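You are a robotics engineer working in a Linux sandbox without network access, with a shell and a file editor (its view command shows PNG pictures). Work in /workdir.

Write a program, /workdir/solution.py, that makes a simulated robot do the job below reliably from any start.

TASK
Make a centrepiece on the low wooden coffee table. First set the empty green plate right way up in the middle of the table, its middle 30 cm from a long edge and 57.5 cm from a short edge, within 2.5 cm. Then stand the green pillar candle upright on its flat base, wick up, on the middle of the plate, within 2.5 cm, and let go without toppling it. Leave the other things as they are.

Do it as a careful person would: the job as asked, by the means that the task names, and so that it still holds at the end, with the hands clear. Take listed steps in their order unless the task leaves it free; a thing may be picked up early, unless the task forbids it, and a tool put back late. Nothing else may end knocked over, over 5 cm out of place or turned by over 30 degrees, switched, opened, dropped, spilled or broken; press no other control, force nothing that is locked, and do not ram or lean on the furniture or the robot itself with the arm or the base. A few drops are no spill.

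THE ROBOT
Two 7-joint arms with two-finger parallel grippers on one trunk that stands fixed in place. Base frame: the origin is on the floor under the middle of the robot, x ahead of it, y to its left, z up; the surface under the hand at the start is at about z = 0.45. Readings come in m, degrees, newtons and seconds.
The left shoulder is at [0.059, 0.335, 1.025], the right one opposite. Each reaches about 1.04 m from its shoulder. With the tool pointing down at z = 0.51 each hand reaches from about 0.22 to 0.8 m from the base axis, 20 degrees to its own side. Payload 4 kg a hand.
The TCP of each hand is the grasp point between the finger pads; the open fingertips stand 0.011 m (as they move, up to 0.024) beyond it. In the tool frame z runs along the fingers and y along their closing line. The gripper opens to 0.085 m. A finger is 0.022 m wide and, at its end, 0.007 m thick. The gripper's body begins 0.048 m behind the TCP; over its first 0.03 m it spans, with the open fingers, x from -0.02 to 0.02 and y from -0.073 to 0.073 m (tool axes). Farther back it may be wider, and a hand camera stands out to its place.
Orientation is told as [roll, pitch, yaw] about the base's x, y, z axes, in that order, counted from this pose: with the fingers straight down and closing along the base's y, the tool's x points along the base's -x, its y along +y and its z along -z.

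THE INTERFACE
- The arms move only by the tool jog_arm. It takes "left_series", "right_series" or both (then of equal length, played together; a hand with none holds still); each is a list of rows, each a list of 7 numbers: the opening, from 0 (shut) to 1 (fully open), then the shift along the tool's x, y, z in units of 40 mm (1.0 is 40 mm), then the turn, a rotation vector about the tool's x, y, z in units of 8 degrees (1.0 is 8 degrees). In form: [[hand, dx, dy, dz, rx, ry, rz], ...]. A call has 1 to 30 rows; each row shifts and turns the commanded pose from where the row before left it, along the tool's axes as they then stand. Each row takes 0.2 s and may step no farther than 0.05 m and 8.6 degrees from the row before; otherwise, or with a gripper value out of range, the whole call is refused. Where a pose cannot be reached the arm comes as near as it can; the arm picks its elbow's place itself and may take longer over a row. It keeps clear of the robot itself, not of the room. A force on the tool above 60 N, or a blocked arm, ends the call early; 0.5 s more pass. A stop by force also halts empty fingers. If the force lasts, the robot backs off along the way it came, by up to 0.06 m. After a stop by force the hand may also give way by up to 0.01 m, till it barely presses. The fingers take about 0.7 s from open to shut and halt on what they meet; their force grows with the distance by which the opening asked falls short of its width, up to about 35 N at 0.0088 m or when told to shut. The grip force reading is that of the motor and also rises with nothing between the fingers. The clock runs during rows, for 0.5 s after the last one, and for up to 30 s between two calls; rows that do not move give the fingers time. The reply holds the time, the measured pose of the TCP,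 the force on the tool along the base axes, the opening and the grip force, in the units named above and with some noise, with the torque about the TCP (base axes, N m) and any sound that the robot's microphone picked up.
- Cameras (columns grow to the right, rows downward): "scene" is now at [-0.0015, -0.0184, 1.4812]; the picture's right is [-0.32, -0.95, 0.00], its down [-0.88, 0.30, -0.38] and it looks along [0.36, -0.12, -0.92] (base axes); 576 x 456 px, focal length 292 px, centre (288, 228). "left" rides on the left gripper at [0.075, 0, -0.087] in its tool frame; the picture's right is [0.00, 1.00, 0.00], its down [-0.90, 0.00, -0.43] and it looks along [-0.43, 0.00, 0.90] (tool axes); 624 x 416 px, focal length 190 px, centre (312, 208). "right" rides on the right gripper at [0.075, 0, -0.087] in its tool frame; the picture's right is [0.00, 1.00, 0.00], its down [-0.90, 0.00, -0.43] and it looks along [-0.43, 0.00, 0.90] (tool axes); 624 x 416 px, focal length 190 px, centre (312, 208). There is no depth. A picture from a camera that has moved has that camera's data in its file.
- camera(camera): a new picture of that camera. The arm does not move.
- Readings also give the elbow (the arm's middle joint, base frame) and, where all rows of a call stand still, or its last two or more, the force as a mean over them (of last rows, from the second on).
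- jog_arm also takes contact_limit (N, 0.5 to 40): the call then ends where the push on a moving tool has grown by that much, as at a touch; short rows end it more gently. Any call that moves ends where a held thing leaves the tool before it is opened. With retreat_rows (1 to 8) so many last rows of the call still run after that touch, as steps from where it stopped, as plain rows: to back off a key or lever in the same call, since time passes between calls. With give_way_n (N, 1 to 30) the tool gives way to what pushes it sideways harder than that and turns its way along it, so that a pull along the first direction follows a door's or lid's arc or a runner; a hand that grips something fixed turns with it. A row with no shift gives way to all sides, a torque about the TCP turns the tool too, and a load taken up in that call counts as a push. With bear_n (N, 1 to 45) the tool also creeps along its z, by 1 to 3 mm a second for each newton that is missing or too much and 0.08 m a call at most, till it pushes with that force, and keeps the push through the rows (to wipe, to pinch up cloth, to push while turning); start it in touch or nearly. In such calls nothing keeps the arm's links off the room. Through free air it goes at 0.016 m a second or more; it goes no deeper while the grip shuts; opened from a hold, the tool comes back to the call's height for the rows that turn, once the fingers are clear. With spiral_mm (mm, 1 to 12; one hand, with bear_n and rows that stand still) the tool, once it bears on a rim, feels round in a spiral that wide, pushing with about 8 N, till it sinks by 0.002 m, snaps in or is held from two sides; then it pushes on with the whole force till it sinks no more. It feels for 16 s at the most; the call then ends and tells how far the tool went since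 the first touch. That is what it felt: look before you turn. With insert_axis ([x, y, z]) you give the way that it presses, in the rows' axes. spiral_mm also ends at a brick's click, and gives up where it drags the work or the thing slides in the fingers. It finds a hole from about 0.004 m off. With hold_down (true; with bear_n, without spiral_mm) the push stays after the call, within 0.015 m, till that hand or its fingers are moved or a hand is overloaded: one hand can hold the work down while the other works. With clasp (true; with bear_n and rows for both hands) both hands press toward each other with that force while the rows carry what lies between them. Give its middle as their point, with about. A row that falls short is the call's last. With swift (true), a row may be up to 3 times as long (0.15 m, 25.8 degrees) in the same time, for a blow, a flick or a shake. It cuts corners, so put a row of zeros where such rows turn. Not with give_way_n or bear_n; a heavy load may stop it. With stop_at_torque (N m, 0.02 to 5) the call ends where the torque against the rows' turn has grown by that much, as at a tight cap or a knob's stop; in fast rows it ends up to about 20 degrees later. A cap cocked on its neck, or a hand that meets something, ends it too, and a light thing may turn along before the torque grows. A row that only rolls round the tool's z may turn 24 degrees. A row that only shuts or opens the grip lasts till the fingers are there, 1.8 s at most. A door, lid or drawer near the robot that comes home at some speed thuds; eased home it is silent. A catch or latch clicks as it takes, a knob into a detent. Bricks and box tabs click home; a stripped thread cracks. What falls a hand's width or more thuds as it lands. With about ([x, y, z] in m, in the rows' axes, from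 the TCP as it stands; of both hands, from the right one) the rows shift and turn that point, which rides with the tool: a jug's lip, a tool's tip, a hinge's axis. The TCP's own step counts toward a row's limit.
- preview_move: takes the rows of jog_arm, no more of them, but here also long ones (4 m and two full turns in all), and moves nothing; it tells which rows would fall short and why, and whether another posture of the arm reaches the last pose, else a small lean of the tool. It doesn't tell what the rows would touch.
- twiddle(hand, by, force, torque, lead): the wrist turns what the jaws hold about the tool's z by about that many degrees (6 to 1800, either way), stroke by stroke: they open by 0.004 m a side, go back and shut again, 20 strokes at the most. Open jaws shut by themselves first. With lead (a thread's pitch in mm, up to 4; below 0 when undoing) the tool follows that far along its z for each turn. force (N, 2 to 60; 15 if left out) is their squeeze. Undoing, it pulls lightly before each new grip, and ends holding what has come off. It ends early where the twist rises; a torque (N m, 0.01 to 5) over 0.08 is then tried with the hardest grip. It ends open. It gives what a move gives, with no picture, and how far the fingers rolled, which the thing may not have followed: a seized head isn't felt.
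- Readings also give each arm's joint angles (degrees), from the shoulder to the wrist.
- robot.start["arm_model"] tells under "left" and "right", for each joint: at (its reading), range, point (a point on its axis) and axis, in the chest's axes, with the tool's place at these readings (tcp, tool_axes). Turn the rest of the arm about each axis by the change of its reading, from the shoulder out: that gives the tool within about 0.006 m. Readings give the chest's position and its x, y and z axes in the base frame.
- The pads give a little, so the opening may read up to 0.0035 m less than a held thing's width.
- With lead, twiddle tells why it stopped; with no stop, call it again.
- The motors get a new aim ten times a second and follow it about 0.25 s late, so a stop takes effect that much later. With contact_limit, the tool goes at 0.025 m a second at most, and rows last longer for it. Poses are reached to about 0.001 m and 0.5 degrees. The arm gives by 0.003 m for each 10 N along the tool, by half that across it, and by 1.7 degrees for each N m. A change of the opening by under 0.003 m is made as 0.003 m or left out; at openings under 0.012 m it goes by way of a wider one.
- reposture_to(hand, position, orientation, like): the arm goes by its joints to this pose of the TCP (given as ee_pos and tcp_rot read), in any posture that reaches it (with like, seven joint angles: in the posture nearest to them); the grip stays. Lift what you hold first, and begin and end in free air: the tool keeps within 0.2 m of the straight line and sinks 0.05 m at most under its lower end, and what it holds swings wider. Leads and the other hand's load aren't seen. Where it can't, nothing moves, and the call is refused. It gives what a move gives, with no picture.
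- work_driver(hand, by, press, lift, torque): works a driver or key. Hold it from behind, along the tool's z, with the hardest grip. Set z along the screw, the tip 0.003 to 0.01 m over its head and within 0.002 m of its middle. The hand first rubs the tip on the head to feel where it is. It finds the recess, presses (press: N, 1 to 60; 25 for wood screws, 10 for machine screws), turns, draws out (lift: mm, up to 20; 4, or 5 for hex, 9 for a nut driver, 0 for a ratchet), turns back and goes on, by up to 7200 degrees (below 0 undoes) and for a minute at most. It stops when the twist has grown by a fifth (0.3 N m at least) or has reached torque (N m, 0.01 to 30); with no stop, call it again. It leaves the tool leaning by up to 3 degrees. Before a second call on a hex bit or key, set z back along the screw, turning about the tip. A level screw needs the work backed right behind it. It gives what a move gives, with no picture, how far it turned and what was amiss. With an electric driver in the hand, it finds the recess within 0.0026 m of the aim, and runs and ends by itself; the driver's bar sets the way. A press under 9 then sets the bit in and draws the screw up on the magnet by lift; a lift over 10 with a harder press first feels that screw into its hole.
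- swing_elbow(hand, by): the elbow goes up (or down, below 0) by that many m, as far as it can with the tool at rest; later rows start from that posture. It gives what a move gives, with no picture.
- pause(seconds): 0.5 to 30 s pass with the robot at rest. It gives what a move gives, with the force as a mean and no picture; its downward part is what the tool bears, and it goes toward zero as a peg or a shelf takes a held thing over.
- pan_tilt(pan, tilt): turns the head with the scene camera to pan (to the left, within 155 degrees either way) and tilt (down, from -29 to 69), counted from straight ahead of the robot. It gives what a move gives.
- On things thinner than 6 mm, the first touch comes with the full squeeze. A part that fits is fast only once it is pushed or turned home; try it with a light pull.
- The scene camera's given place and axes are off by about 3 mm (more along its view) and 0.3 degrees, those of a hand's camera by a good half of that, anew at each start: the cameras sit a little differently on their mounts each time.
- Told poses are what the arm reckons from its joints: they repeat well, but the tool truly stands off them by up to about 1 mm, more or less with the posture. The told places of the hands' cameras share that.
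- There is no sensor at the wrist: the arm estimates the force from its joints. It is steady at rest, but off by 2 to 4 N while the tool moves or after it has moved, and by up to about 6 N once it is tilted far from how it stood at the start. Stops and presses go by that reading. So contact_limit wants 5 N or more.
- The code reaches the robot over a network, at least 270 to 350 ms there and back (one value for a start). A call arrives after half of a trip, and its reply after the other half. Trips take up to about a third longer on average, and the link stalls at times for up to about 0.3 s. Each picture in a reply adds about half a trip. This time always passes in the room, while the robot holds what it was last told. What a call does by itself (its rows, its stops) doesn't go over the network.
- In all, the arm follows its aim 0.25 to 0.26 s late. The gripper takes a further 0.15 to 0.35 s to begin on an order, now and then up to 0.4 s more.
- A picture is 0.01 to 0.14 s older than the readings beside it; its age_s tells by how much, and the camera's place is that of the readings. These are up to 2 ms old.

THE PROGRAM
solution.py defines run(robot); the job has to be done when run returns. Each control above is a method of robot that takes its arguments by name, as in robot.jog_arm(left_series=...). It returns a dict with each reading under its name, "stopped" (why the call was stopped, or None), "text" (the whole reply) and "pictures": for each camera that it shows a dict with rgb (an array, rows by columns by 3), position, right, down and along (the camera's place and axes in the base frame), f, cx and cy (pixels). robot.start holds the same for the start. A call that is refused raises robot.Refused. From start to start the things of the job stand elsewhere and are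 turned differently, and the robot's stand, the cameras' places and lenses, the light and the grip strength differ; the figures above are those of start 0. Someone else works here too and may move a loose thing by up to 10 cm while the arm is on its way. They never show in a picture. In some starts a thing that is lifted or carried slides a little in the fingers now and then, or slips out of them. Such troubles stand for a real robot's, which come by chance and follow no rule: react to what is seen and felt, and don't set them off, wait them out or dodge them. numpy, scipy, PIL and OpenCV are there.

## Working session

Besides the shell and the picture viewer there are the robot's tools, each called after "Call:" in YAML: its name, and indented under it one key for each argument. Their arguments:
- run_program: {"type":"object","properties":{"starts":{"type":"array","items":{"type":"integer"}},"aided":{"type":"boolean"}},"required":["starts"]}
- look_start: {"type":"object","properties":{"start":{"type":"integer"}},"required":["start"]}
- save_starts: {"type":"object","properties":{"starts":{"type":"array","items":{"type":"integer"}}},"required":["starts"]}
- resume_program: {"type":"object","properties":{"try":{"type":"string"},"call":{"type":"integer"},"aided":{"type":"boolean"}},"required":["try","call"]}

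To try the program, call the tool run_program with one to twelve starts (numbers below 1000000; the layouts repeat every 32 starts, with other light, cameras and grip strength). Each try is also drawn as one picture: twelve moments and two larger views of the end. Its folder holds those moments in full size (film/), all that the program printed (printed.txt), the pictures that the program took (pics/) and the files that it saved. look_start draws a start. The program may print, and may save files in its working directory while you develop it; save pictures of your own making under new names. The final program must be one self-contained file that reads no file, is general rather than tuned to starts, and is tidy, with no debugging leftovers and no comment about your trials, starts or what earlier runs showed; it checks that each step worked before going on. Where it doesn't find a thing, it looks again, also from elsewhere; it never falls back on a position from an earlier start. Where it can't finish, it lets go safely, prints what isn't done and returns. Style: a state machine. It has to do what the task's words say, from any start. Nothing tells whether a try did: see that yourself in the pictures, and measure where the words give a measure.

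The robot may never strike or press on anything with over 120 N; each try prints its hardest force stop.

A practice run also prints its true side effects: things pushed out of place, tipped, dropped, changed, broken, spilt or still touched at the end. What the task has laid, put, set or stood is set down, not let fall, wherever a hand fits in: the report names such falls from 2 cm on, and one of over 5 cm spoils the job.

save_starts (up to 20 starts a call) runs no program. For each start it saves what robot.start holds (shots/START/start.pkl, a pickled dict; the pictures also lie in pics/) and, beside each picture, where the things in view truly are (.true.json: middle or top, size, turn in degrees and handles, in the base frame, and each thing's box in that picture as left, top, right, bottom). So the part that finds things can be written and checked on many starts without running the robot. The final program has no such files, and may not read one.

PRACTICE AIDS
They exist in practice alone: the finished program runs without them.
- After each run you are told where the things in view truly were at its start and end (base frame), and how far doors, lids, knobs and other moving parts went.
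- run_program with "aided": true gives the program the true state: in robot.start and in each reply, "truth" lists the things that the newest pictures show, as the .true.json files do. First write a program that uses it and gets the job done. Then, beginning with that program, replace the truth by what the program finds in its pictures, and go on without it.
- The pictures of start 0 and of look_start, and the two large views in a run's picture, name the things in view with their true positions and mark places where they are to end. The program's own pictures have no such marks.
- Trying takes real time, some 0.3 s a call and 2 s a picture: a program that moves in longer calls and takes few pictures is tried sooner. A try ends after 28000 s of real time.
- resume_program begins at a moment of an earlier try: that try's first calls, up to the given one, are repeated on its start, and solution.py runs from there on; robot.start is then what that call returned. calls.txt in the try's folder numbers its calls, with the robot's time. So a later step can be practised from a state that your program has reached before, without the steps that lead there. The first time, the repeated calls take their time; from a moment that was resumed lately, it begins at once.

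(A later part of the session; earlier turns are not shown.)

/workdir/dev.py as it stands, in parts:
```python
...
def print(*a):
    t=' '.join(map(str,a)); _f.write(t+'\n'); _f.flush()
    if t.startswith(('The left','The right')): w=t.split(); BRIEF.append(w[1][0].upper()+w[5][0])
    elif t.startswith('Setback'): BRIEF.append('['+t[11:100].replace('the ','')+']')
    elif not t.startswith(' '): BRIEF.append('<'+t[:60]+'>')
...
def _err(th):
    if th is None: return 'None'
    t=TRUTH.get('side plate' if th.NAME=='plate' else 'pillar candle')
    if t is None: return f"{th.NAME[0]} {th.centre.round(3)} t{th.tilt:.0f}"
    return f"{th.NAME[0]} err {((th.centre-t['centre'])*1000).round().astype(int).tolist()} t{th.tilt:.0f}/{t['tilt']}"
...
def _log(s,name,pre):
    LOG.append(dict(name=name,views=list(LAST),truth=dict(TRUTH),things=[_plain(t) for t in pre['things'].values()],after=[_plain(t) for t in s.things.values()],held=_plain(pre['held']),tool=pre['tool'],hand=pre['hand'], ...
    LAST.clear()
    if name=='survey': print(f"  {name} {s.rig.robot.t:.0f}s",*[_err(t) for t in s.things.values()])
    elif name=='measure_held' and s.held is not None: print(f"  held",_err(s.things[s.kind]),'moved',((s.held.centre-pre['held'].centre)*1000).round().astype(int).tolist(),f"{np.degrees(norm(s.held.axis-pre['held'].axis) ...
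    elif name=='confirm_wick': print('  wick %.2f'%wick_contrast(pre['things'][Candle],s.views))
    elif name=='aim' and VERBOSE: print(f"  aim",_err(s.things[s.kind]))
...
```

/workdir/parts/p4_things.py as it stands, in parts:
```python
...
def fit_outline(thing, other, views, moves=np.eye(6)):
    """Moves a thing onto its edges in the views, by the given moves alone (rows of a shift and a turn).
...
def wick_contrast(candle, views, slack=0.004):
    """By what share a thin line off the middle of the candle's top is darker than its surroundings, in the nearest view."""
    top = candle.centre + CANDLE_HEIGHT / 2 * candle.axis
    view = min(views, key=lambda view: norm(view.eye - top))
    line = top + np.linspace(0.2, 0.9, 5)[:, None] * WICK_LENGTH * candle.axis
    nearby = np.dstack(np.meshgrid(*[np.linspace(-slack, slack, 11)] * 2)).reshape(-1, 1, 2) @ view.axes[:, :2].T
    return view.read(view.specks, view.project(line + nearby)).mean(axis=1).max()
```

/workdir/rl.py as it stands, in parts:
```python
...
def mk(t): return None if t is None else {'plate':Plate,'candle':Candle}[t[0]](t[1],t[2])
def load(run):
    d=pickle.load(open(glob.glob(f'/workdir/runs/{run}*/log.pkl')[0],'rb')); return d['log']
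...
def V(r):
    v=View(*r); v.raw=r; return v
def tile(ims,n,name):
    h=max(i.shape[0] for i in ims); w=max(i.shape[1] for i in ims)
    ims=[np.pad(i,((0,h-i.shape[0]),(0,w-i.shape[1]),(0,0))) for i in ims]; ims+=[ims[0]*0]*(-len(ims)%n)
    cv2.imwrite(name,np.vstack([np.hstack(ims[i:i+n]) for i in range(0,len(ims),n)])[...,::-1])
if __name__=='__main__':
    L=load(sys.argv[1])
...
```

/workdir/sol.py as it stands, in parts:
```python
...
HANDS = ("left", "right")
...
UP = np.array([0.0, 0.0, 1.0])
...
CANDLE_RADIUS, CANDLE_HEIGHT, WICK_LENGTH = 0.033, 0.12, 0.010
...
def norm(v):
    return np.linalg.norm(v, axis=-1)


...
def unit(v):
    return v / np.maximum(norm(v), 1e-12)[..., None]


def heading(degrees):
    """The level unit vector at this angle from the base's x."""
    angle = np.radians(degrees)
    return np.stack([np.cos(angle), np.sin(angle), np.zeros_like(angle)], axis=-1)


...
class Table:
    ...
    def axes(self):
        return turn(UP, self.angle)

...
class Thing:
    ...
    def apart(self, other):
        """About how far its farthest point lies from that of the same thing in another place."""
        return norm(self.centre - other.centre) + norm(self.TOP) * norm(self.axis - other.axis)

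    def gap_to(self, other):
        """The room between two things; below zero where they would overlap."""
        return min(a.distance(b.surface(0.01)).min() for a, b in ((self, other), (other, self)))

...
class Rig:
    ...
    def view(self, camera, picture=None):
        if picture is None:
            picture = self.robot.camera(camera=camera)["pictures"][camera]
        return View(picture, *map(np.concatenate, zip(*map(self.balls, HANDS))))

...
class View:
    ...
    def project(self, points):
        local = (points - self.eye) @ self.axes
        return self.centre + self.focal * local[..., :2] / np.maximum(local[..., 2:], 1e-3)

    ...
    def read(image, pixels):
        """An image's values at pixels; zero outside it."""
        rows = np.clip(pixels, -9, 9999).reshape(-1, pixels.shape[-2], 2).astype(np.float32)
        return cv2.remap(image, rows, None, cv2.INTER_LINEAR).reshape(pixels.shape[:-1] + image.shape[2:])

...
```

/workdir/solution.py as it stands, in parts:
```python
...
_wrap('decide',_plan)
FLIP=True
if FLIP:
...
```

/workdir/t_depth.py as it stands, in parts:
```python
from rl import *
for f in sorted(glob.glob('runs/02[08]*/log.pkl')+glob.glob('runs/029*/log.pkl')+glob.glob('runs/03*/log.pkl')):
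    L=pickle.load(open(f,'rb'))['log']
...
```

```bash
cd /workdir && sed -i 's/^FLIP=True/FLIP=False/' dev.py; for s in 107; do echo "== $s"; cat runs/029_start$s/dev.txt | cut -c1-150; done; echo == 111; head -50 runs/029_start111/dev.txt | cut -c1-150; grep -h wick runs/029_start*/dev.txt | tr '\n' ' '
```

```text
== 107
  survey 27s p err [0, 2, 0] t0/0 c err [0, 2, 0] t90/90
The right hand moves the plate to [0.771 0.102 0.461].
    1 pick az45/el30 put az60/el30 cost 2.2/5.5 fall 0.038
  held p err [-2, 8, -2] t2/2 moved [-8, 0, 12] 0deg sect [104, 12] gap 0.0043 F40
  held p err [-3, 9, -3] t0/1 moved [0, 0, 0] 0deg sect [104, 12] gap 0.0043 F40
  held p err [-4, 7, -3] t0/0 moved [0, 0, 0] 0deg sect [104, 12] gap 0.0043 F40
  held p err [-4, 8, -2] t0/1 moved [0, 0, 0] 0deg sect [103, 12] gap 0.0043 F40
  held p err [-4, 7, -3] t0/1 moved [1, 0, 0] 0deg sect [104, 12] gap 0.0043 F40
    [ time_s: 111.8 left_ee_pos: [0.5389, 0.4705, 0.868] left_tcp_rot: [-12.8, 35.9, 85.6] left_contact_force: [-2.3, -0.6, 2. ]
  survey 146s p err [-1, 2, 0] t0/0 c err [-1, 2, 0] t90/90
The left hand moves the candle to [0.571 0.227 0.51 ].
    0 pick az89/el70 put az-45/el0 cost 4.0/9.2 fall 0.022
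  wick 0.23
  held c err [4, 0, -1] t90/90 moved [0, 0, 2] 0deg sect [0, 20] gap 0.0636 F43
  held c err [3, 2, -2] t81/99 moved [0, 0, 0] 0deg sect [0, 20] gap 0.0636 F42
  held c err [2, 2, -3] t59/120 moved [0, 0, -1] 0deg sect [1, 20] gap 0.0636 F42
  held c err [0, 2, -3] t31/151 moved [-2, 0, 1] 0deg sect [0, 22] gap 0.0636 F42
  held c err [0, 0, -4] t0/177 moved [0, 0, 1] 0deg sect [1, 22] gap 0.0636 F42
  held c err [0, 1, -4] t0/177 moved [1, 0, -1] 0deg sect [0, 22] gap 0.0636 F42
  survey 256s p err [-1, 3, 0] t0/0 c err [-1, 4, 0] t0/180
The left hand moves the candle to [0.774 0.097 0.515].
    40 pick az-90/el40 put az-60/el40 cost 0.1/1.6 fall 0.044
Setback in REACH: the left hand did not arrive (out of reach).
  survey 304s p err [-2, 3, 0] t0/0 c err [-1, 4, 0] t0/180
The left hand moves the candle to [0.773 0.097 0.515].
    40 pick az-90/el40 put az-75/el40 cost 0.1/1.7 fall 0.044
  wick 0.04
Setback in REACH: the wick is not at this end of the candle.
  survey 353s p err [-1, 2, 0] t0/0 c err [-1, 4, 0] t180/180
No way is found to move the next thing.
  survey 382s p err [-1, 3, 0] t0/0 c err [-1, 4, 0] t180/180
No way is found to move the next thing.
  survey 411s p err [-1, 2, 0] t0/0 c err [0, 4, 0] t180/180
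No way is found to move the next thing.
  survey 439s p err [-1, 3, 0] t0/0 c err [-1, 4, 0] t180/180
No way is found to move the next thing.
  survey 467s p err [-2, 2, 0] t0/0 c err [-1, 4, 0] t180/180
No way is found to move the next thing.
  survey 467s p err [-2, 2, 0] t0/0 c err [-1, 4, 0] t180/180
Not done: the candle is not seen upright on the middle of the plate.
== 111
  survey 34s p err [0, -2, 0] t0/0 c err [-2, -2, 0] t90/90
No way is found to move the next thing.
  survey 90s p err [0, -3, 0] t0/0 c err [-2, -2, 0] t90/90
The right hand moves the candle to [ 0.724 -0.327  0.51 ].
    40 pick az90/el50 put az-60/el40 cost 0.7/2.1 fall 0.020
  wick 0.97
  held c err [1, 1, 0] t90/90 moved [-1, 0, -1] 0deg sect [5, 26] gap 0.0659 F21
  held c err [0, 1, 0] t72/72 moved [1, 0, 1] 0deg sect [6, 26] gap 0.0659 F21
  held c err [-1, 1, -1] t48/48 moved [0, 0, -1] 0deg sect [5, 26] gap 0.0659 F21
  held c err [1, 1, -1] t25/24 moved [1, 0, 0] 0deg sect [6, 25] gap 0.0659 F21
  held c err [0, 0, -2] t0/1 moved [-1, 0, 1] 0deg sect [6, 26] gap 0.0652 F20
  held c err [-1, 0, -1] t1/0 moved [0, 0, 0] 0deg sect [6, 27] gap 0.0652 F19
  survey 206s p err [0, -3, 0] t0/0 c err [-2, -3, 0] t0/0
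The right hand moves the plate to [ 0.649 -0.127  0.461].
    -1 pick az90/el30 put az60/el30 cost 1.5/4.2 fall 0.038
  held p err [2, -2, 2] t1/2 moved [-1, 0, 2] 0deg sect [94, 9] gap 0.0043 F18
  held p err [3, -2, 2] t0/1 moved [-1, 0, 0] 0deg sect [95, 10] gap 0.0043 F18
  held p err [2, -2, 2] t0/1 moved [0, 0, 0] 0deg sect [95, 10] gap 0.0043 F18
  held p err [3, -2, 2] t0/1 moved [0, 0, 1] 0deg sect [96, 10] gap 0.0043 F18
  held p err [3, -1, 2] t1/1 moved [0, 0, 1] 0deg sect [96, 10] gap 0.0043 F18
  survey 296s p err [-1, -3, 0] t0/0 c err [-2, -3, 0] t0/0
The right hand moves the candle to [ 0.646 -0.13   0.515].
    40 pick az15/el40 put az45/el40 cost 0.3/1.7 fall 0.044
  wick 1.37
  held c err [-1, 0, -1] t0/0 moved [-1, 0, 2] 0deg sect [7, 27] gap 0.0652 F21
  held c err [-2, 0, -2] t0/0 moved [-1, 0, 0] 0deg sect [7, 28] gap 0.0652 F21
  held c err [-1, 0, -1] t0/0 moved [0, 0, 1] 0deg sect [8, 28] gap 0.0648 F20
  held c err [0, 1, -3] t1/1 moved [-28, 0, 23] 0deg sect [7, 64] gap 0.0641 F14
    [jog_arm stopped: stopped in row 4 (right hand): the held thing left the tool; the commanded pose is now the]
Setback in CARRY: the candle has slipped out of the fingers.
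  survey 377s p err [-1, -2, 0] t0/0 c err [-2, -3, 0] t96/82
The right hand moves the candle to [ 0.646 -0.126  0.515].
    40 pick az103/el44 put az90/el40 cost 0.9/2.4 fall 0.044
  wick 0.11
Setback in REACH: the wick is not at this end of the candle.
  survey 435s p err [-1, -3, 0] t0/0 c err [-1, -3, 0] t85/82
The left hand moves the candle to [ 0.646 -0.127  0.515].
    40 pick az-77/el55 put az-90/el40 cost 1.0/2.4 fall 0.027
Setback in REACH: the candle is no longer where it was.
  survey 488s p err [-1, -2, 0] t0/0 c err [-1, -3, 0] t85/82
The left hand moves the candle to [ 0.646 -0.126  0.515].
    40 pick az-76/el55 put az-60/el40 cost 1.1/2.4 fall 0.032
Setback in REACH: the candle is no longer where it was.
  survey 542s p err [-1, -3, 0] t0/0 c err [-2, -3, 1] t85/82
The left hand moves the candle to [ 0.646 -0.127  0.515].
    40 pick az-77/el55 put az-60/el40 cost 1.0/2.4 fall 0.041
Setback in REACH: the candle is no longer where it was.
  survey 609s p err [-1, -3, 0] t0/0 c err [-2, -3, 0] t86/82
The left hand moves the candle to [ 0.646 -0.127  0.515].
    40 pick az-77/el54 put az-30/el40 cost 1.0/2.4 fall 0.038
  wick 0.71   wick 0.23   wick 0.04 Setback in REACH: the wick is not at this end of the candle.   wick 0.08 Setback in REACH: the wick is not at this end of the candle.   wick 0.60   wick 0.99   wick 0.77   wick 0.97   wick 1.37   wick 0.11 Setback in REACH: the wick is not at this end of the candle.   wick 0.45   wick 0.71   wick 0.47 
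```

```bash
cd /workdir && cat > t_wick.py <<'E'
from rl import *
def cases():
    for f in sorted(glob.glob('runs/02[06789]*/log.pkl')+glob.glob('runs/03*/log.pkl')):
        L=pickle.load(open(f,'rb'))['log']
        for i,e in enumerate(L):
            if e['name']=='confirm_wick':
                a=L[i-1]; yield f.split('/')[1],i,mk(e['things'][1]),mk(e['things'][0]),[x for x in a['views'][-3:]],e['truth'].get('pillar candle'),e['hand']
if __name__=='__main__':
    C=list(cases()); pickle.dump(C,open('wick.pkl','wb')); print(len(C),C[0][5])
    rows=[]
    for r,i,c,p,vs,t,h in C:
        vs=[V(x) for x in vs]; rows.append((wick_contrast(c,vs),r,i,c,vs[1+HANDS.index(h)]))
    rows.sort(key=lambda x:x[0]); ims=[]
    for w,r,i,c,v in rows[:18]:
        top=c.centre+.06*c.axis; q=v.project(top[None])[0]; im=cv2.getRectSubPix(v.raw[0]['rgb'],(100,100),tuple(map(float,q))); im=cv2.resize(im,None,fx=3,fy=3,interpolation=cv2.INTER_CUBIC)
        cv2.circle(im,(150,150),2,(255,255,0)); cv2.putText(im,f"{r} {i} {w:.2f}",(3,14),0,.5,(255,255,255)); ims.append(im)
    tile(ims,6,'v/t.png'); print(np.round([x[0] for x in rows],2))
E
python3 t_wick.py
```

```text
72 {'name': 'pillar candle', 'centre': [0.758, -0.034, 0.483], 'size': [0.066, 0.066, 0.12], 'yaw': -46.0, 'tilt': 90, 'foot_top_z': [0.437, 0.529]}
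[0.04 0.08 0.11 0.23 0.23 0.34 0.36 0.36 0.42 0.43 0.44 0.45 0.47 0.47
 0.48 0.49 0.49 0.5  0.51 0.54 0.56 0.56 0.57 0.57 0.58 0.58 0.59 0.6
 0.61 0.61 0.61 0.62 0.63 0.65 0.65 0.65 0.66 0.67 0.7  0.71 0.71 0.72
 0.72 0.72 0.73 0.75 0.76 0.77 0.77 0.77 0.78 0.79 0.79 0.79 0.8  0.81
 0.83 0.85 0.87 0.88 0.89 0.9  0.93 0.94 0.97 0.98 0.99 1.01 1.02 1.16
 1.37 1.38]
```

View /workdir/v/t.png

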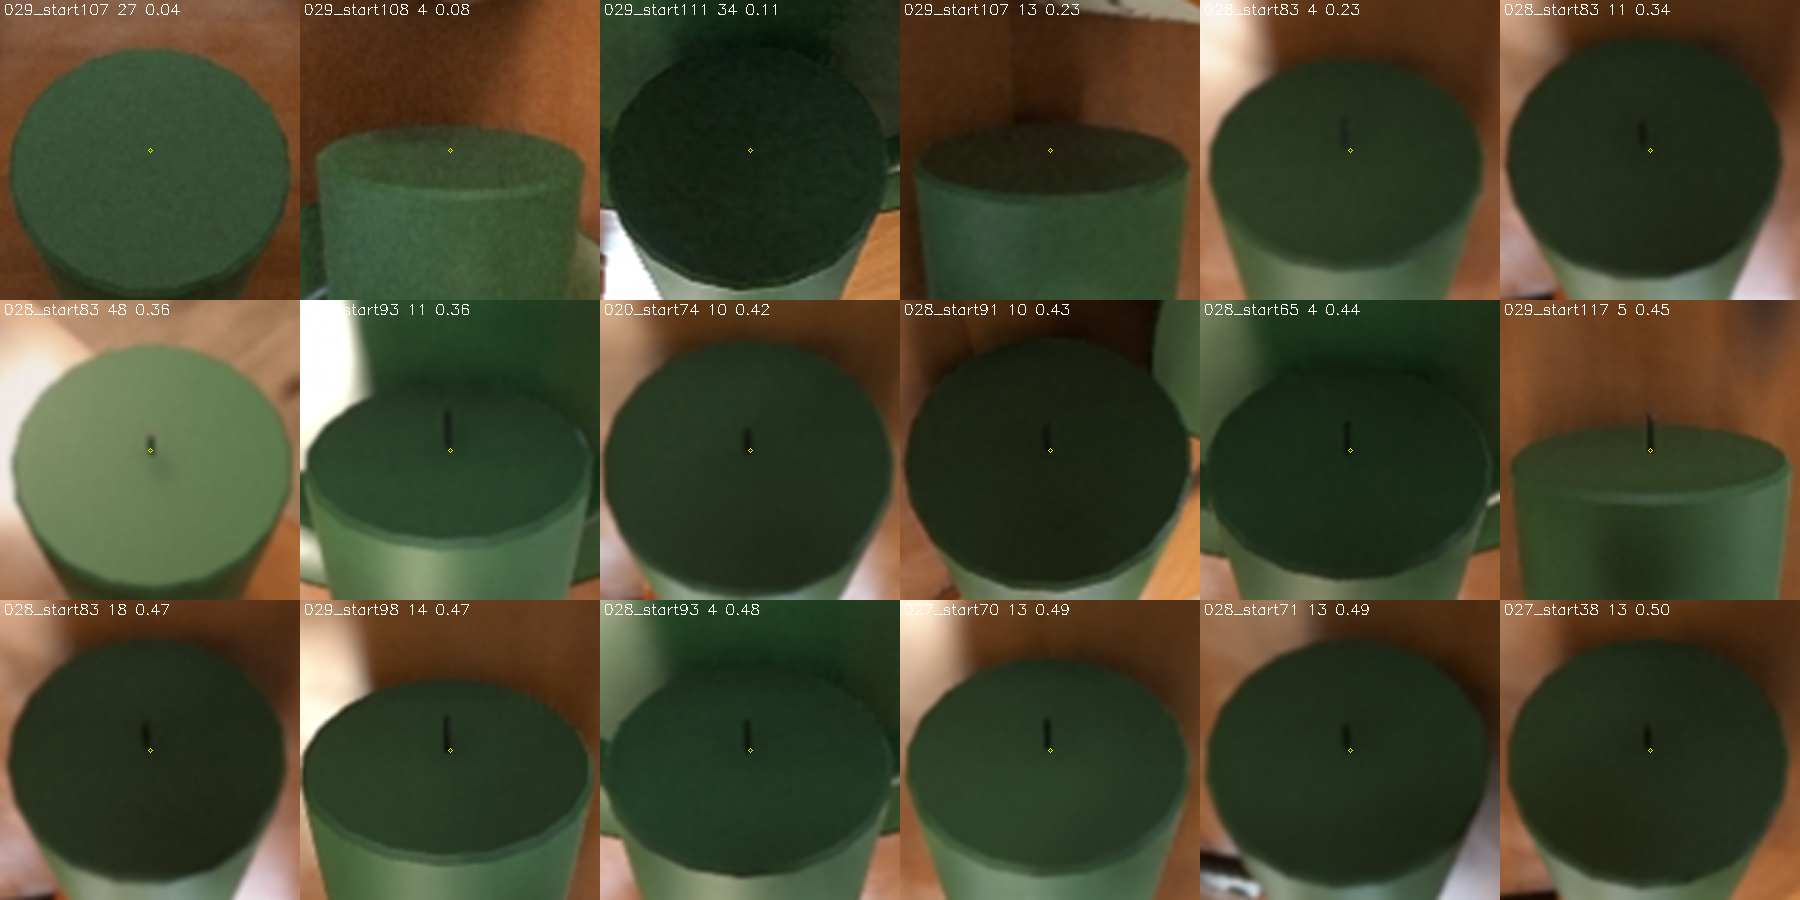

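```bash
cd /workdir && cat > t_wick2.py <<'E'
from rl import *
C=pickle.load(open('wick.pkl','rb'))
def wc(candle,views,slack=.004,w=.0025,k=5,lo=.2,hi=.9):
    top=candle.centre+.06*candle.axis; view=min(views,key=lambda v:norm(v.eye-top))
    line=top+np.linspace(lo,hi,8)[:,None]*WICK_LENGTH*candle.axis
    beside=w*unit(np.cross(candle.axis,view.eye-top))
    nearby=np.dstack(np.meshgrid(*[np.linspace(-slack,slack,11)]*2)).reshape(-1,1,2)@view.axes[:,:2].T
    l,m,r=(np.log(view.read(view.rgb,view.project(line+nearby+s*beside))[...,1].mean(axis=1)+k) for s in(-1,0,1))
    return (np.minimum(l,r)-m).max()
blank={('029_start107',27),('029_start108',4),('029_start111',34),('029_start107',13)}
D=[(r,i,c,[V(x) for x in vs]) for r,i,c,p,vs,t,h in C]
for kw in (dict(),dict(w=.002),dict(w=.003),dict(k=15),dict(lo=.1,hi=.8)):
    pos,neg,off=[],[],[]
    for r,i,c,vs in D:
        (neg if (r,i) in blank else pos).append(wc(c,vs,**kw))
        side=unit(np.cross(c.axis,min(vs,key=lambda v:norm(v.eye-c.centre)).eye-c.centre))
        off+=[wc(replace(c,centre=c.centre+s*side),vs,**kw) for s in(-.013,.013)]
    print(kw,'pos',np.sort(pos)[:6].round(2),'neg',np.round(neg,3),'off',np.sort(off)[-6:].round(3))
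E
python3 t_wick2.py
```

```text
{} pos [0.21 0.31 0.31 0.34 0.39 0.4 ] neg [0.019 0.018 0.01  0.038] off [0.045 0.047 0.047 0.048 0.059 0.063]
{'w': 0.002} pos [0.19 0.29 0.3  0.32 0.38 0.4 ] neg [0.019 0.018 0.011 0.033] off [0.046 0.048 0.049 0.055 0.057 0.058]
{'w': 0.003} pos [0.21 0.31 0.31 0.35 0.38 0.4 ] neg [0.018 0.018 0.011 0.06 ] off [0.044 0.046 0.048 0.05  0.054 0.055]
{'k': 15} pos [0.18 0.24 0.26 0.3  0.31 0.33] neg [0.014 0.016 0.009 0.03 ] off [0.037 0.039 0.039 0.039 0.048 0.05 ]
{'lo': 0.1, 'hi': 0.8} pos [0.21 0.31 0.31 0.35 0.41 0.41] neg [0.019 0.018 0.012 0.04 ] off [0.044 0.044 0.045 0.048 0.052 0.066]
```

```bash
cd /workdir && python3 - <<'E'
from rl import *
L=load('029_start111')
print([(i,e['name'][:4]) for i,e in enumerate(L)][26:46])
for i in range(30,44):
    e=L[i]
    if e['name'] not in('aim','survey'): continue
    th=mk(e['things'][1]); ot=mk(e['things'][0]); af=mk(e['after'][1]); t=e['truth']['pillar candle']
    s=f"{i} {e['name']} after err {((af.centre-t['centre'])*1000).round()} axis {af.axis.round(2)} truth yaw {t['yaw']} tilt {t['tilt']}"
    if e['name']=='aim':
        vs=[V(r) for r in e['views'][-3:]]
        free,sh=fit_outline(th,ot,vs)
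        s+=f" | free {((free.centre-t['centre'])*1000).round()} {free.axis.round(2)} share {sh:.2f}"
        s+=' views '+str([float(round(fit_outline(th,ot,[v],np.eye(6)[:2])[1],2)) for v in vs])
    print(s)
E
python3 rl.py 029_start111 36 37
```

```text
[(26, 'meas'), (27, 'meas'), (28, 'meas'), (29, 'meas'), (30, 'surv'), (31, 'aim'), (32, 'aim'), (33, 'aim'), (34, 'conf'), (35, 'surv'), (36, 'aim'), (37, 'surv'), (38, 'aim'), (39, 'surv'), (40, 'aim'), (41, 'aim'), (42, 'aim'), (43, 'surv'), (44, 'aim'), (45, 'surv')]
30 survey after err [-2. -3.  0.] axis [ 0.23 -0.97 -0.1 ] truth yaw 42.0 tilt 82
31 aim after err [-3. -2.  4.] axis [ 0.23 -0.97 -0.1 ] truth yaw 42.0 tilt 82 | free [-3. -2.  4.] [ 0.23 -0.97 -0.1 ] share 0.65 views [0.56, 0.58, 0.85]
32 aim after err [-2. -2.  2.] axis [ 0.23 -0.97 -0.12] truth yaw 42.0 tilt 82 | free [-2. -2.  2.] [ 0.23 -0.97 -0.12] share 0.65 views [0.52, 0.68, 0.74]
33 aim after err [-1. -1.  3.] axis [ 0.2  -0.97 -0.17] truth yaw 42.0 tilt 82 | free [-1. -1.  3.] [ 0.2  -0.97 -0.17] share 0.62 views [0.53, 0.69, 0.58]
35 survey after err [-1. -3. -0.] axis [-0.23  0.97  0.08] truth yaw 42.0 tilt 82
36 aim after err [-1. -3. -0.] axis [-0.23  0.97  0.08] truth yaw 42.0 tilt 82 | free [-2.  4. -4.] [-0.2   0.98 -0.07] share 0.56 views [0.58, 0.53, 0.83]
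37 survey after err [-1. -3.  0.] axis [-0.24  0.97  0.09] truth yaw 42.0 tilt 82
38 aim after err [-1. -3.  0.] axis [-0.24  0.97  0.09] truth yaw 42.0 tilt 82 | free [-1.  4. -4.] [-0.19  0.98 -0.08] share 0.57 views [0.56, 0.52, 0.82]
39 survey after err [-2. -3.  1.] axis [-0.23  0.97  0.09] truth yaw 42.0 tilt 82
40 aim after err [-2.  3. -4.] axis [-0.21  0.98 -0.02] truth yaw 42.0 tilt 82 | free [-2.  3. -4.] [-0.21  0.98 -0.02] share 0.57 views [0.58, 0.52, 0.81]
41 aim after err [-0.  2. -5.] axis [-0.22  0.98  0.04] truth yaw 42.0 tilt 82 | free [-0.  2. -5.] [-0.22  0.98  0.04] share 0.59 views [0.57, 0.51, 0.81]
42 aim after err [-0.  2. -5.] axis [-0.22  0.98  0.04] truth yaw 42.0 tilt 82 | free [-4. 11.  3.] [-0.23  0.97  0.12] share 0.56 views [0.57, 0.59, 0.83]
43 survey after err [-2. -3.  0.] axis [-0.22  0.97  0.07] truth yaw 42.0 tilt 82
```

View /workdir/v/t.png

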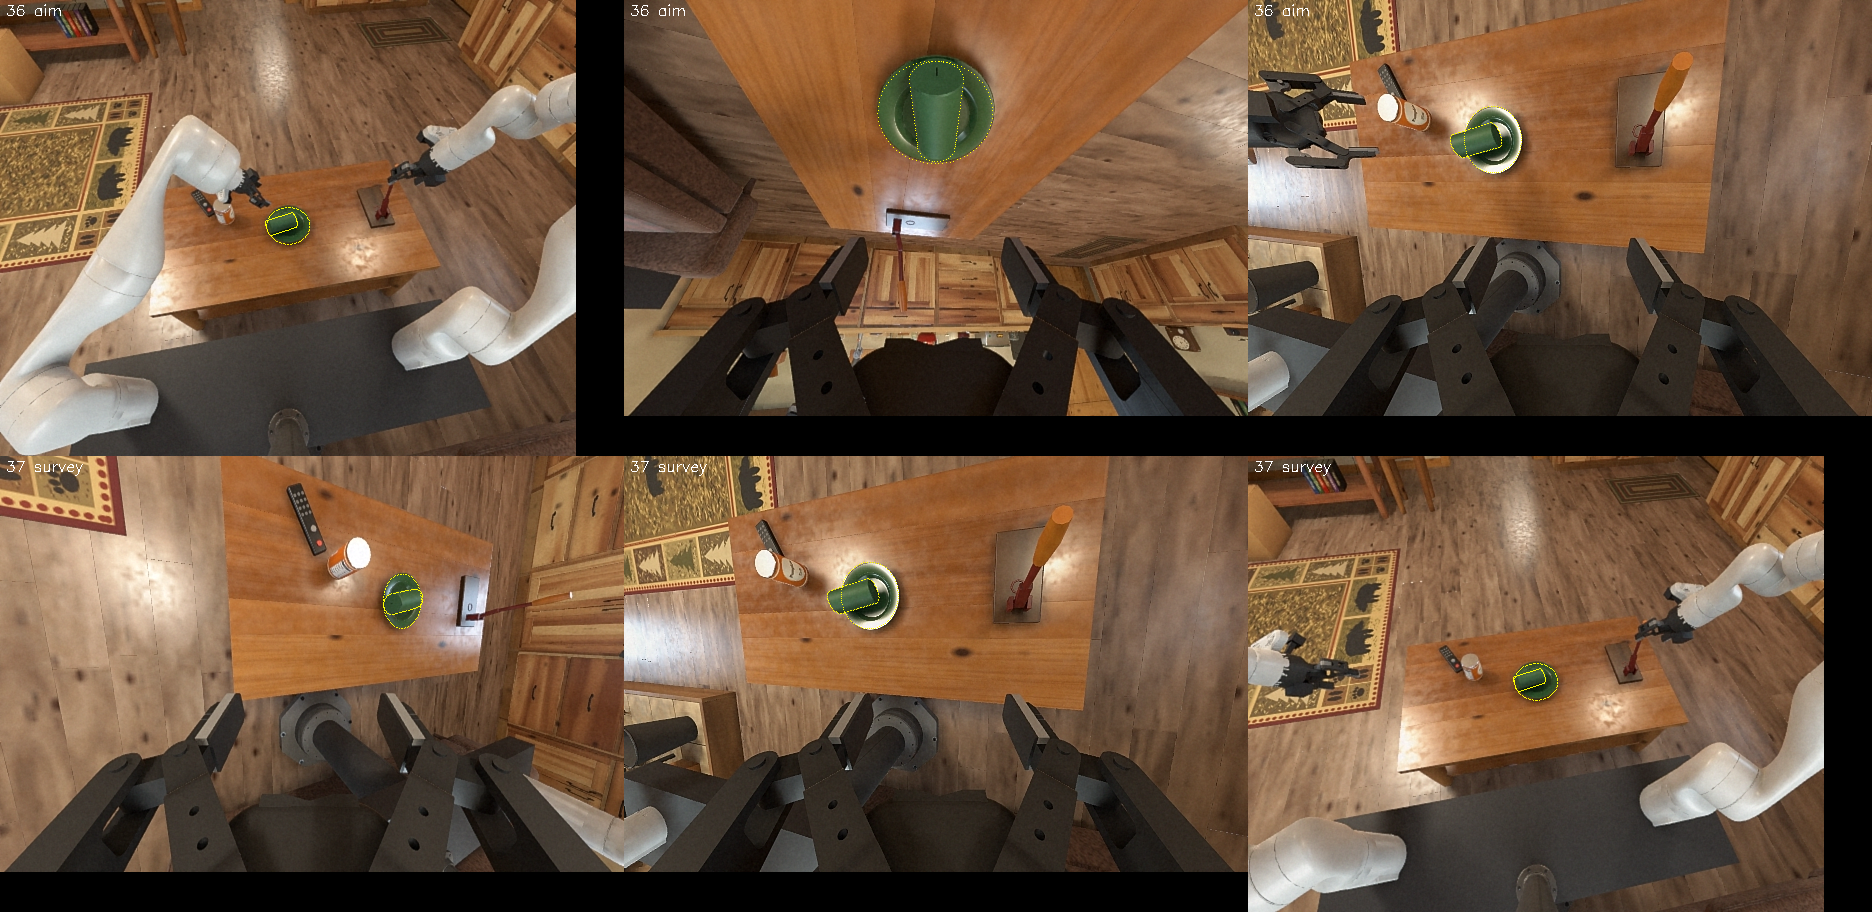

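```bash
cd /workdir && python3 - <<'E'
from rl import *
L=load('029_start107')
for i,e in enumerate(L[19:28],19):
    r=e['readings']; h=e['hand'] or 'left'
    print(i,e['name'],r['time_s'],r[h+'_ee_pos'],r[h+'_joint angles'],r[h+'_contact_force'],e['after'][1][1].round(3),e['after'][1][2].round(2))
E
awk '$2>256 && $2<290' runs/029_start107/calls.txt | tr '\n' ';'
cat > t_track.py <<'E'
from rl import *
rows=[]; srv=[]
for f in sorted(glob.glob('runs/02[0789]*/log.pkl')):
    L=pickle.load(open(f,'rb'))['log']; last=None
    for i,e in enumerate(L[:60]):
        if not e['truth'] or any(t is None for t in e['after']): continue
        if e['name']=='survey':
            last=[mk(t) for t in e['after']]
            if e['views']:
                vs=[V(r) for r in e['views'][-11:]]
                srv+=[(f.split('/')[1],i,k,fit_outline(last[k],last[1-k],vs,np.eye(6)[:3])[1]) for k in(0,1)]
        if e['name']!='aim' or last is None: continue
        k=['plate','candle'].index(e['kind']); t=e['truth'][('side plate','pillar candle')[k]]; vs=[V(r) for r in e['views'][-3:]]
        s,sh=fit_outline(last[k],last[1-k],vs,np.eye(6)[[0,1,2,5]]); dz=s.centre[2]-last[k].centre[2]; s=replace(s,centre=s.centre-dz*UP)
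        rows.append((f.split('/')[1],i,k,last[k].gap_to(last[1-k])<.008,norm(last[k].centre-t['centre'])*1e3,norm(s.centre-t['centre'])*1e3,s.apart(last[k])*1e3,dz*1e3,sh))
for k in(0,1):
    for touch in(False,True):
        R=np.array([r[4:] for r in rows if r[2]==k and r[3]==touch and r[4]<15]); print(k,touch,len(R),'survey err, aim err, apart, dz',np.percentile(np.abs(R[:,:4]),[50,95,100],axis=0).T.round(1).tolist(),'min share',R[:,4].min().round(2))
print('moved',[(r[0],r[1],round(r[4]),round(r[6]),round(float(r[8]),2)) for r in rows if r[4]>=15])
print('survey shares',[(a,b,c,round(float(d),2)) for a,b,c,d in sorted(srv,key=lambda x:x[3])[:14]])
E
python3 t_track.py
```

```text
19 measure_held 216.1 [0.5706, 0.2276, 0.5299] [-33.8, 117.8, -12.3, 74.5, 82.5, -80.7, 14.0] [-0.2, 0.8, -2.3] [0.571 0.228 0.508] [-0. -0.  1.]
20 survey 255.9 [0.5405, 0.4718, 0.8677] [-58.8, 53.2, -41.2, 83.8, -4.4, 60.9, 124.2] [-1.3, -0.1, 3.3] [0.573 0.229 0.51 ] [0. 0. 1.]
21 aim 266.5 [0.573, 0.2959, 0.72] [-31.0, 69.0, -16.7, 81.2, -36.1, 58.0, 138.7] [-0.4, 0.8, 1.7] [0.573 0.229 0.51 ] [0. 0. 1.]
22 aim 270.1 [0.574, 0.2961, 0.6271] [-30.6, 80.5, -16.7, 74.2, -34.6, 55.0, 142.3] [-1.9, 1.6, 2.5] [0.573 0.229 0.51 ] [0. 0. 1.]
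23 survey 303.8 [0.5417, 0.4721, 0.8688] [-59.1, 53.5, -41.9, 83.7, -4.0, 60.9, 123.8] [-3.0, -0.5, 2.1] [0.586 0.254 0.51 ] [0. 0. 1.]
24 aim 314.4 [0.5861, 0.3224, 0.7205] [-30.6, 70.0, -13.2, 75.5, -36.6, 63.6, 139.1] [0.7, 0.0, 3.4] [0.586 0.254 0.51 ] [0. 0. 1.]
25 aim 317.9 [0.586, 0.3202, 0.6261] [-30.6, 81.5, -13.7, 69.3, -35.9, 59.9, 142.5] [-3.1, 1.2, 3.4] [0.586 0.254 0.51 ] [0. 0. 1.]
26 aim 321.0 [0.586, 0.2984, 0.5679] [-28.1, 88.4, -13.4, 64.9, -37.2, 57.6, 143.9] [-2.7, 0.6, 1.2] [0.586 0.254 0.51 ] [0. 0. 1.]
27 confirm_wick 321.0 [0.586, 0.2984, 0.5679] [-28.1, 88.4, -13.4, 64.9, -37.2, 57.6, 143.9] [-2.7, 0.6, 1.2] [0.586 0.254 0.51 ] [-0. -0. -1.]
149 256.3 s camera;150 256.8 s camera;151 257.3 s camera;152 262.9 s jog_arm;153 265.5 s reposture_to;154 266.5 s jog_arm;155 266.8 s preview_move;156 267.1 s camera;157 267.7 s camera;158 268.2 s camera;159 270.1 s jog_arm;160 270.4 s camera;161 270.9 s camera;162 271.4 s camera;163 273.1 s jog_arm;164 275.1 s jog_arm;165 277.1 s jog_arm;166 278.7 s jog_arm;167 280.0 s pan_tilt;168 283.5 s reposture_to;169 285.6 s reposture_to;170 288.1 s jog_arm;171 288.4 s camera;172 288.9 s camera;0 False 107 survey err, aim err, apart, dz [[1.8, 5.2, 5.5], [3.0, 5.7, 8.3], [2.5, 5.3, 7.7], [1.7, 5.8, 11.3]] min share 0.69
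0 True 12 survey err, aim err, apart, dz [[2.2, 3.0, 3.0], [2.7, 4.2, 4.5], [2.1, 4.4, 4.4], [2.6, 3.6, 3.8]] min share 0.8
1 False 162 survey err, aim err, apart, dz [[2.4, 4.1, 4.7], [1.8, 3.8, 5.3], [2.2, 5.1, 7.3], [1.5, 4.3, 6.0]] min share 0.77
1 True 55 survey err, aim err, apart, dz [[3.4, 9.6, 9.6], [3.1, 10.2, 15.8], [3.0, 10.2, 22.8], [1.7, 5.8, 8.8]] min share 0.48
moved [('020_start66', 3, 59, 8, 0.32), ('020_start66', 5, 59, 38, 0.29), ('020_start66', 6, 59, 61, 0.98), ('020_start66', 7, 59, 60, 0.92), ('020_start68', 15, 118, 37, 0.17), ('020_start68', 16, 118, 27, 0.16), ('020_start68', 17, 118, 30, 0.15), ('020_start72', 21, 125, 23, 0.04), ('020_start72', 22, 125, 17, 0.03), ('020_start72', 23, 125, 7, 0.13), ('020_start72', 27, 124, 33, 0.07), ('020_start72', 28, 124, 12, 0.04), ('020_start72', 29, 124, 33, 0.05), ('020_start72', 33, 404, 31, 0.05), ('020_start72', 34, 404, 6, 0.03), ('020_start72', 35, 404, 9, 0.03), ('020_start72', 39, 60, 20, 0.06), ('020_start72', 40, 60, 6, 0.06), ('020_start72', 41, 60, 10, 0.09), ('020_start78', 7, 462, 3, 0.02), ('020_start78', 8, 462, 2, 0.07), ('020_start78', 9, 462, 23, 0.12), ('020_start80', 15, 303, 17, 0.13), ('020_start80', 16, 303, 35, 0.11), ('020_start80', 18, 303, 15, 0.09), ('020_start80', 19, 303, 38, 0.11), ('020_start80', 21, 303, 8, 0.12), ('020_start80', 23, 303, 6, 0.08), ('020_start80', 24, 303, 24, 0.08), ('020_start80', 26, 303, 15, 0.08), ('020_start80', 28, 303, 8, 0.08), ('020_start80', 29, 303, 47, 0.04), ('020_start80', 30, 303, 15, 0.05), ('020_start80', 32, 303, 7, 0.12), ('020_start80', 34, 303, 7, 0.08), ('020_start80', 35, 303, 36, 0.11), ('020_start80', 37, 303, 15, 0.07), ('020_start80', 38, 303, 7, 0.07), ('020_start80', 40, 303, 9, 0.08), ('020_start80', 41, 303, 10, 0.05), ('020_start80',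 42, 303, 31, 0.05), ('020_start80', 44, 303, 8, 0.08), ('020_start80', 45, 303, 46, 0.04), ('020_start80', 47, 303, 9, 0.08), ('020_start80', 48, 303, 11, 0.05), ('020_start80', 49, 303, 23, 0.05), ('020_start80', 51, 303, 21, 0.05), ('020_start80', 53, 303, 8, 0.14), ('020_start80', 54, 303, 12, 0.06), ('020_start80', 55, 303, 11, 0.07), ('020_start80', 57, 303, 35, 0.13), ('020_start80', 59, 303, 12, 0.11), ('020_start81', 15, 154, 9, 0.03), ('020_start81', 16, 154, 21, 0.04), ('020_start81', 17, 154, 18, 0.04), ('020_start81', 21, 216, 15, 0.05), ('020_start81', 22, 216, 27, 0.06), ('020_start81', 23, 216, 19, 0.06), ('028_start83', 43, 81, 13, 0.05), ('028_start84', 36, 84, 8, 0.05), ('028_start88', 3, 103, 11, 0.07), ('029_start103', 3, 94, 27, 0.13), ('029_start108', 35, 85, 30, 0.1)]
survey shares [('029_start103', 25, 1, 0.62), ('028_start83', 55, 1, 0.64), ('028_start71', 20, 1, 0.64), ('027_start38', 20, 1, 0.65), ('020_start72', 47, 1, 0.65), ('020_start78', 21, 1, 0.65), ('029_start98', 21, 1, 0.66), ('028_start90', 31, 1, 0.66), ('029_start117', 32, 1, 0.66), ('027_start70', 20, 1, 0.67), ('028_start93', 38, 1, 0.67), ('028_start84', 48, 1, 0.67), ('028_start65', 31, 1, 0.67), ('028_start88', 24, 1, 0.67)]
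```

```bash
cd /workdir && cat > t_track2.py <<'E'
from rl import *
rng=np.random.default_rng(0); rows=[]
def tr(th,ot,vs):
    s,sh=fit_outline(th,ot,vs,np.eye(6)[[0,1,2,5]]); s=replace(s,centre=np.append(s.centre[:2],th.centre[2]))
    return s,sh,fit_outline(th,ot,vs,np.eye(6)[2:3])[1]
for f in sorted(glob.glob('runs/02[789]*/log.pkl')):
    L=pickle.load(open(f,'rb'))['log']; last=None
    for i,e in enumerate(L[:90]):
        if not e['truth'] or any(t is None for t in e['after']): continue
        if e['name']=='survey': last=[mk(t) for t in e['after']]
        if e['name']!='aim': continue
        k=['plate','candle'].index(e['kind']); t=e['truth'][('side plate','pillar candle')[k]]; vs=[V(r) for r in e['views'][-3:]]
        if norm(last[k].centre-t['centre'])>.012: continue
        touch=last[k].gap_to(last[1-k])<.008
        s,sh,st=tr(last[k],last[1-k],vs)
        if s.apart(last[k])>.007: print('still',f.split('/')[1],i,k,touch,f"apart {s.apart(last[k])*1e3:.0f} err {norm(s.centre-t['centre'])*1e3:.0f} share {sh:.2f} stayed {st:.2f}")
        for d in(.015,.025,.05):
            g=replace(last[k],centre=last[k].centre+d*heading(rng.uniform(0,360))); s,sh,st=tr(g,last[1-k],vs)
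            rows.append((k,touch,d,s.apart(g),norm(s.centre-t['centre']),sh,st))
R=np.array(rows,float)
for k in(0,1):
  for touch in(0,1):
    for d in(.015,.025,.05):
        A=R[(R[:,0]==k)&(R[:,1]==touch)&(R[:,2]==d)]
        a=(A[:,5]>.4)&(A[:,3]<.015); b=(A[:,6]>np.maximum(.4,A[:,5]-.15))&~a
        print(k,touch,d,len(A),'accepted as fitted',a.sum(),'of which err>10mm',(a&(A[:,4]>.01)).sum(),'accepted as stayed',b.sum())
E
python3 t_track2.py
```

```text
still 029_start108 17 0 False apart 8 err 6 share 0.93 stayed 0.87
still 029_start108 18 0 False apart 7 err 5 share 0.94 stayed 0.87
still 029_start111 41 1 True apart 8 err 4 share 0.56 stayed 0.59
still 029_start111 42 1 True apart 17 err 13 share 0.54 stayed 0.68
still 029_start111 46 1 True apart 7 err 3 share 0.52 stayed 0.54
still 029_start111 48 1 True apart 23 err 16 share 0.48 stayed 0.64
still 029_start111 54 1 True apart 16 err 11 share 0.48 stayed 0.59
still 029_start111 64 1 True apart 12 err 6 share 0.50 stayed 0.61
still 029_start111 68 1 True apart 15 err 11 share 0.54 stayed 0.68
still 029_start111 72 1 True apart 16 err 11 share 0.49 stayed 0.60
still 029_start111 76 1 True apart 17 err 11 share 0.48 stayed 0.62
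still 029_start111 82 1 True apart 16 err 12 share 0.55 stayed 0.68
0 0 0.015 63 accepted as fitted 28 of which err>10mm 0 accepted as stayed 0
0 0 0.025 63 accepted as fitted 0 of which err>10mm 0 accepted as stayed 0
0 0 0.05 63 accepted as fitted 0 of which err>10mm 0 accepted as stayed 0
0 1 0.015 12 accepted as fitted 3 of which err>10mm 0 accepted as stayed 0
0 1 0.025 12 accepted as fitted 0 of which err>10mm 0 accepted as stayed 0
0 1 0.05 12 accepted as fitted 0 of which err>10mm 0 accepted as stayed 0
1 0 0.015 114 accepted as fitted 52 of which err>10mm 0 accepted as stayed 0
1 0 0.025 114 accepted as fitted 2 of which err>10mm 2 accepted as stayed 0
1 0 0.05 114 accepted as fitted 5 of which err>10mm 5 accepted as stayed 3
1 1 0.015 67 accepted as fitted 26 of which err>10mm 5 accepted as stayed 3
1 1 0.025 67 accepted as fitted 5 of which err>10mm 4 accepted as stayed 3
1 1 0.05 67 accepted as fitted 1 of which err>10mm 1 accepted as stayed 2
```

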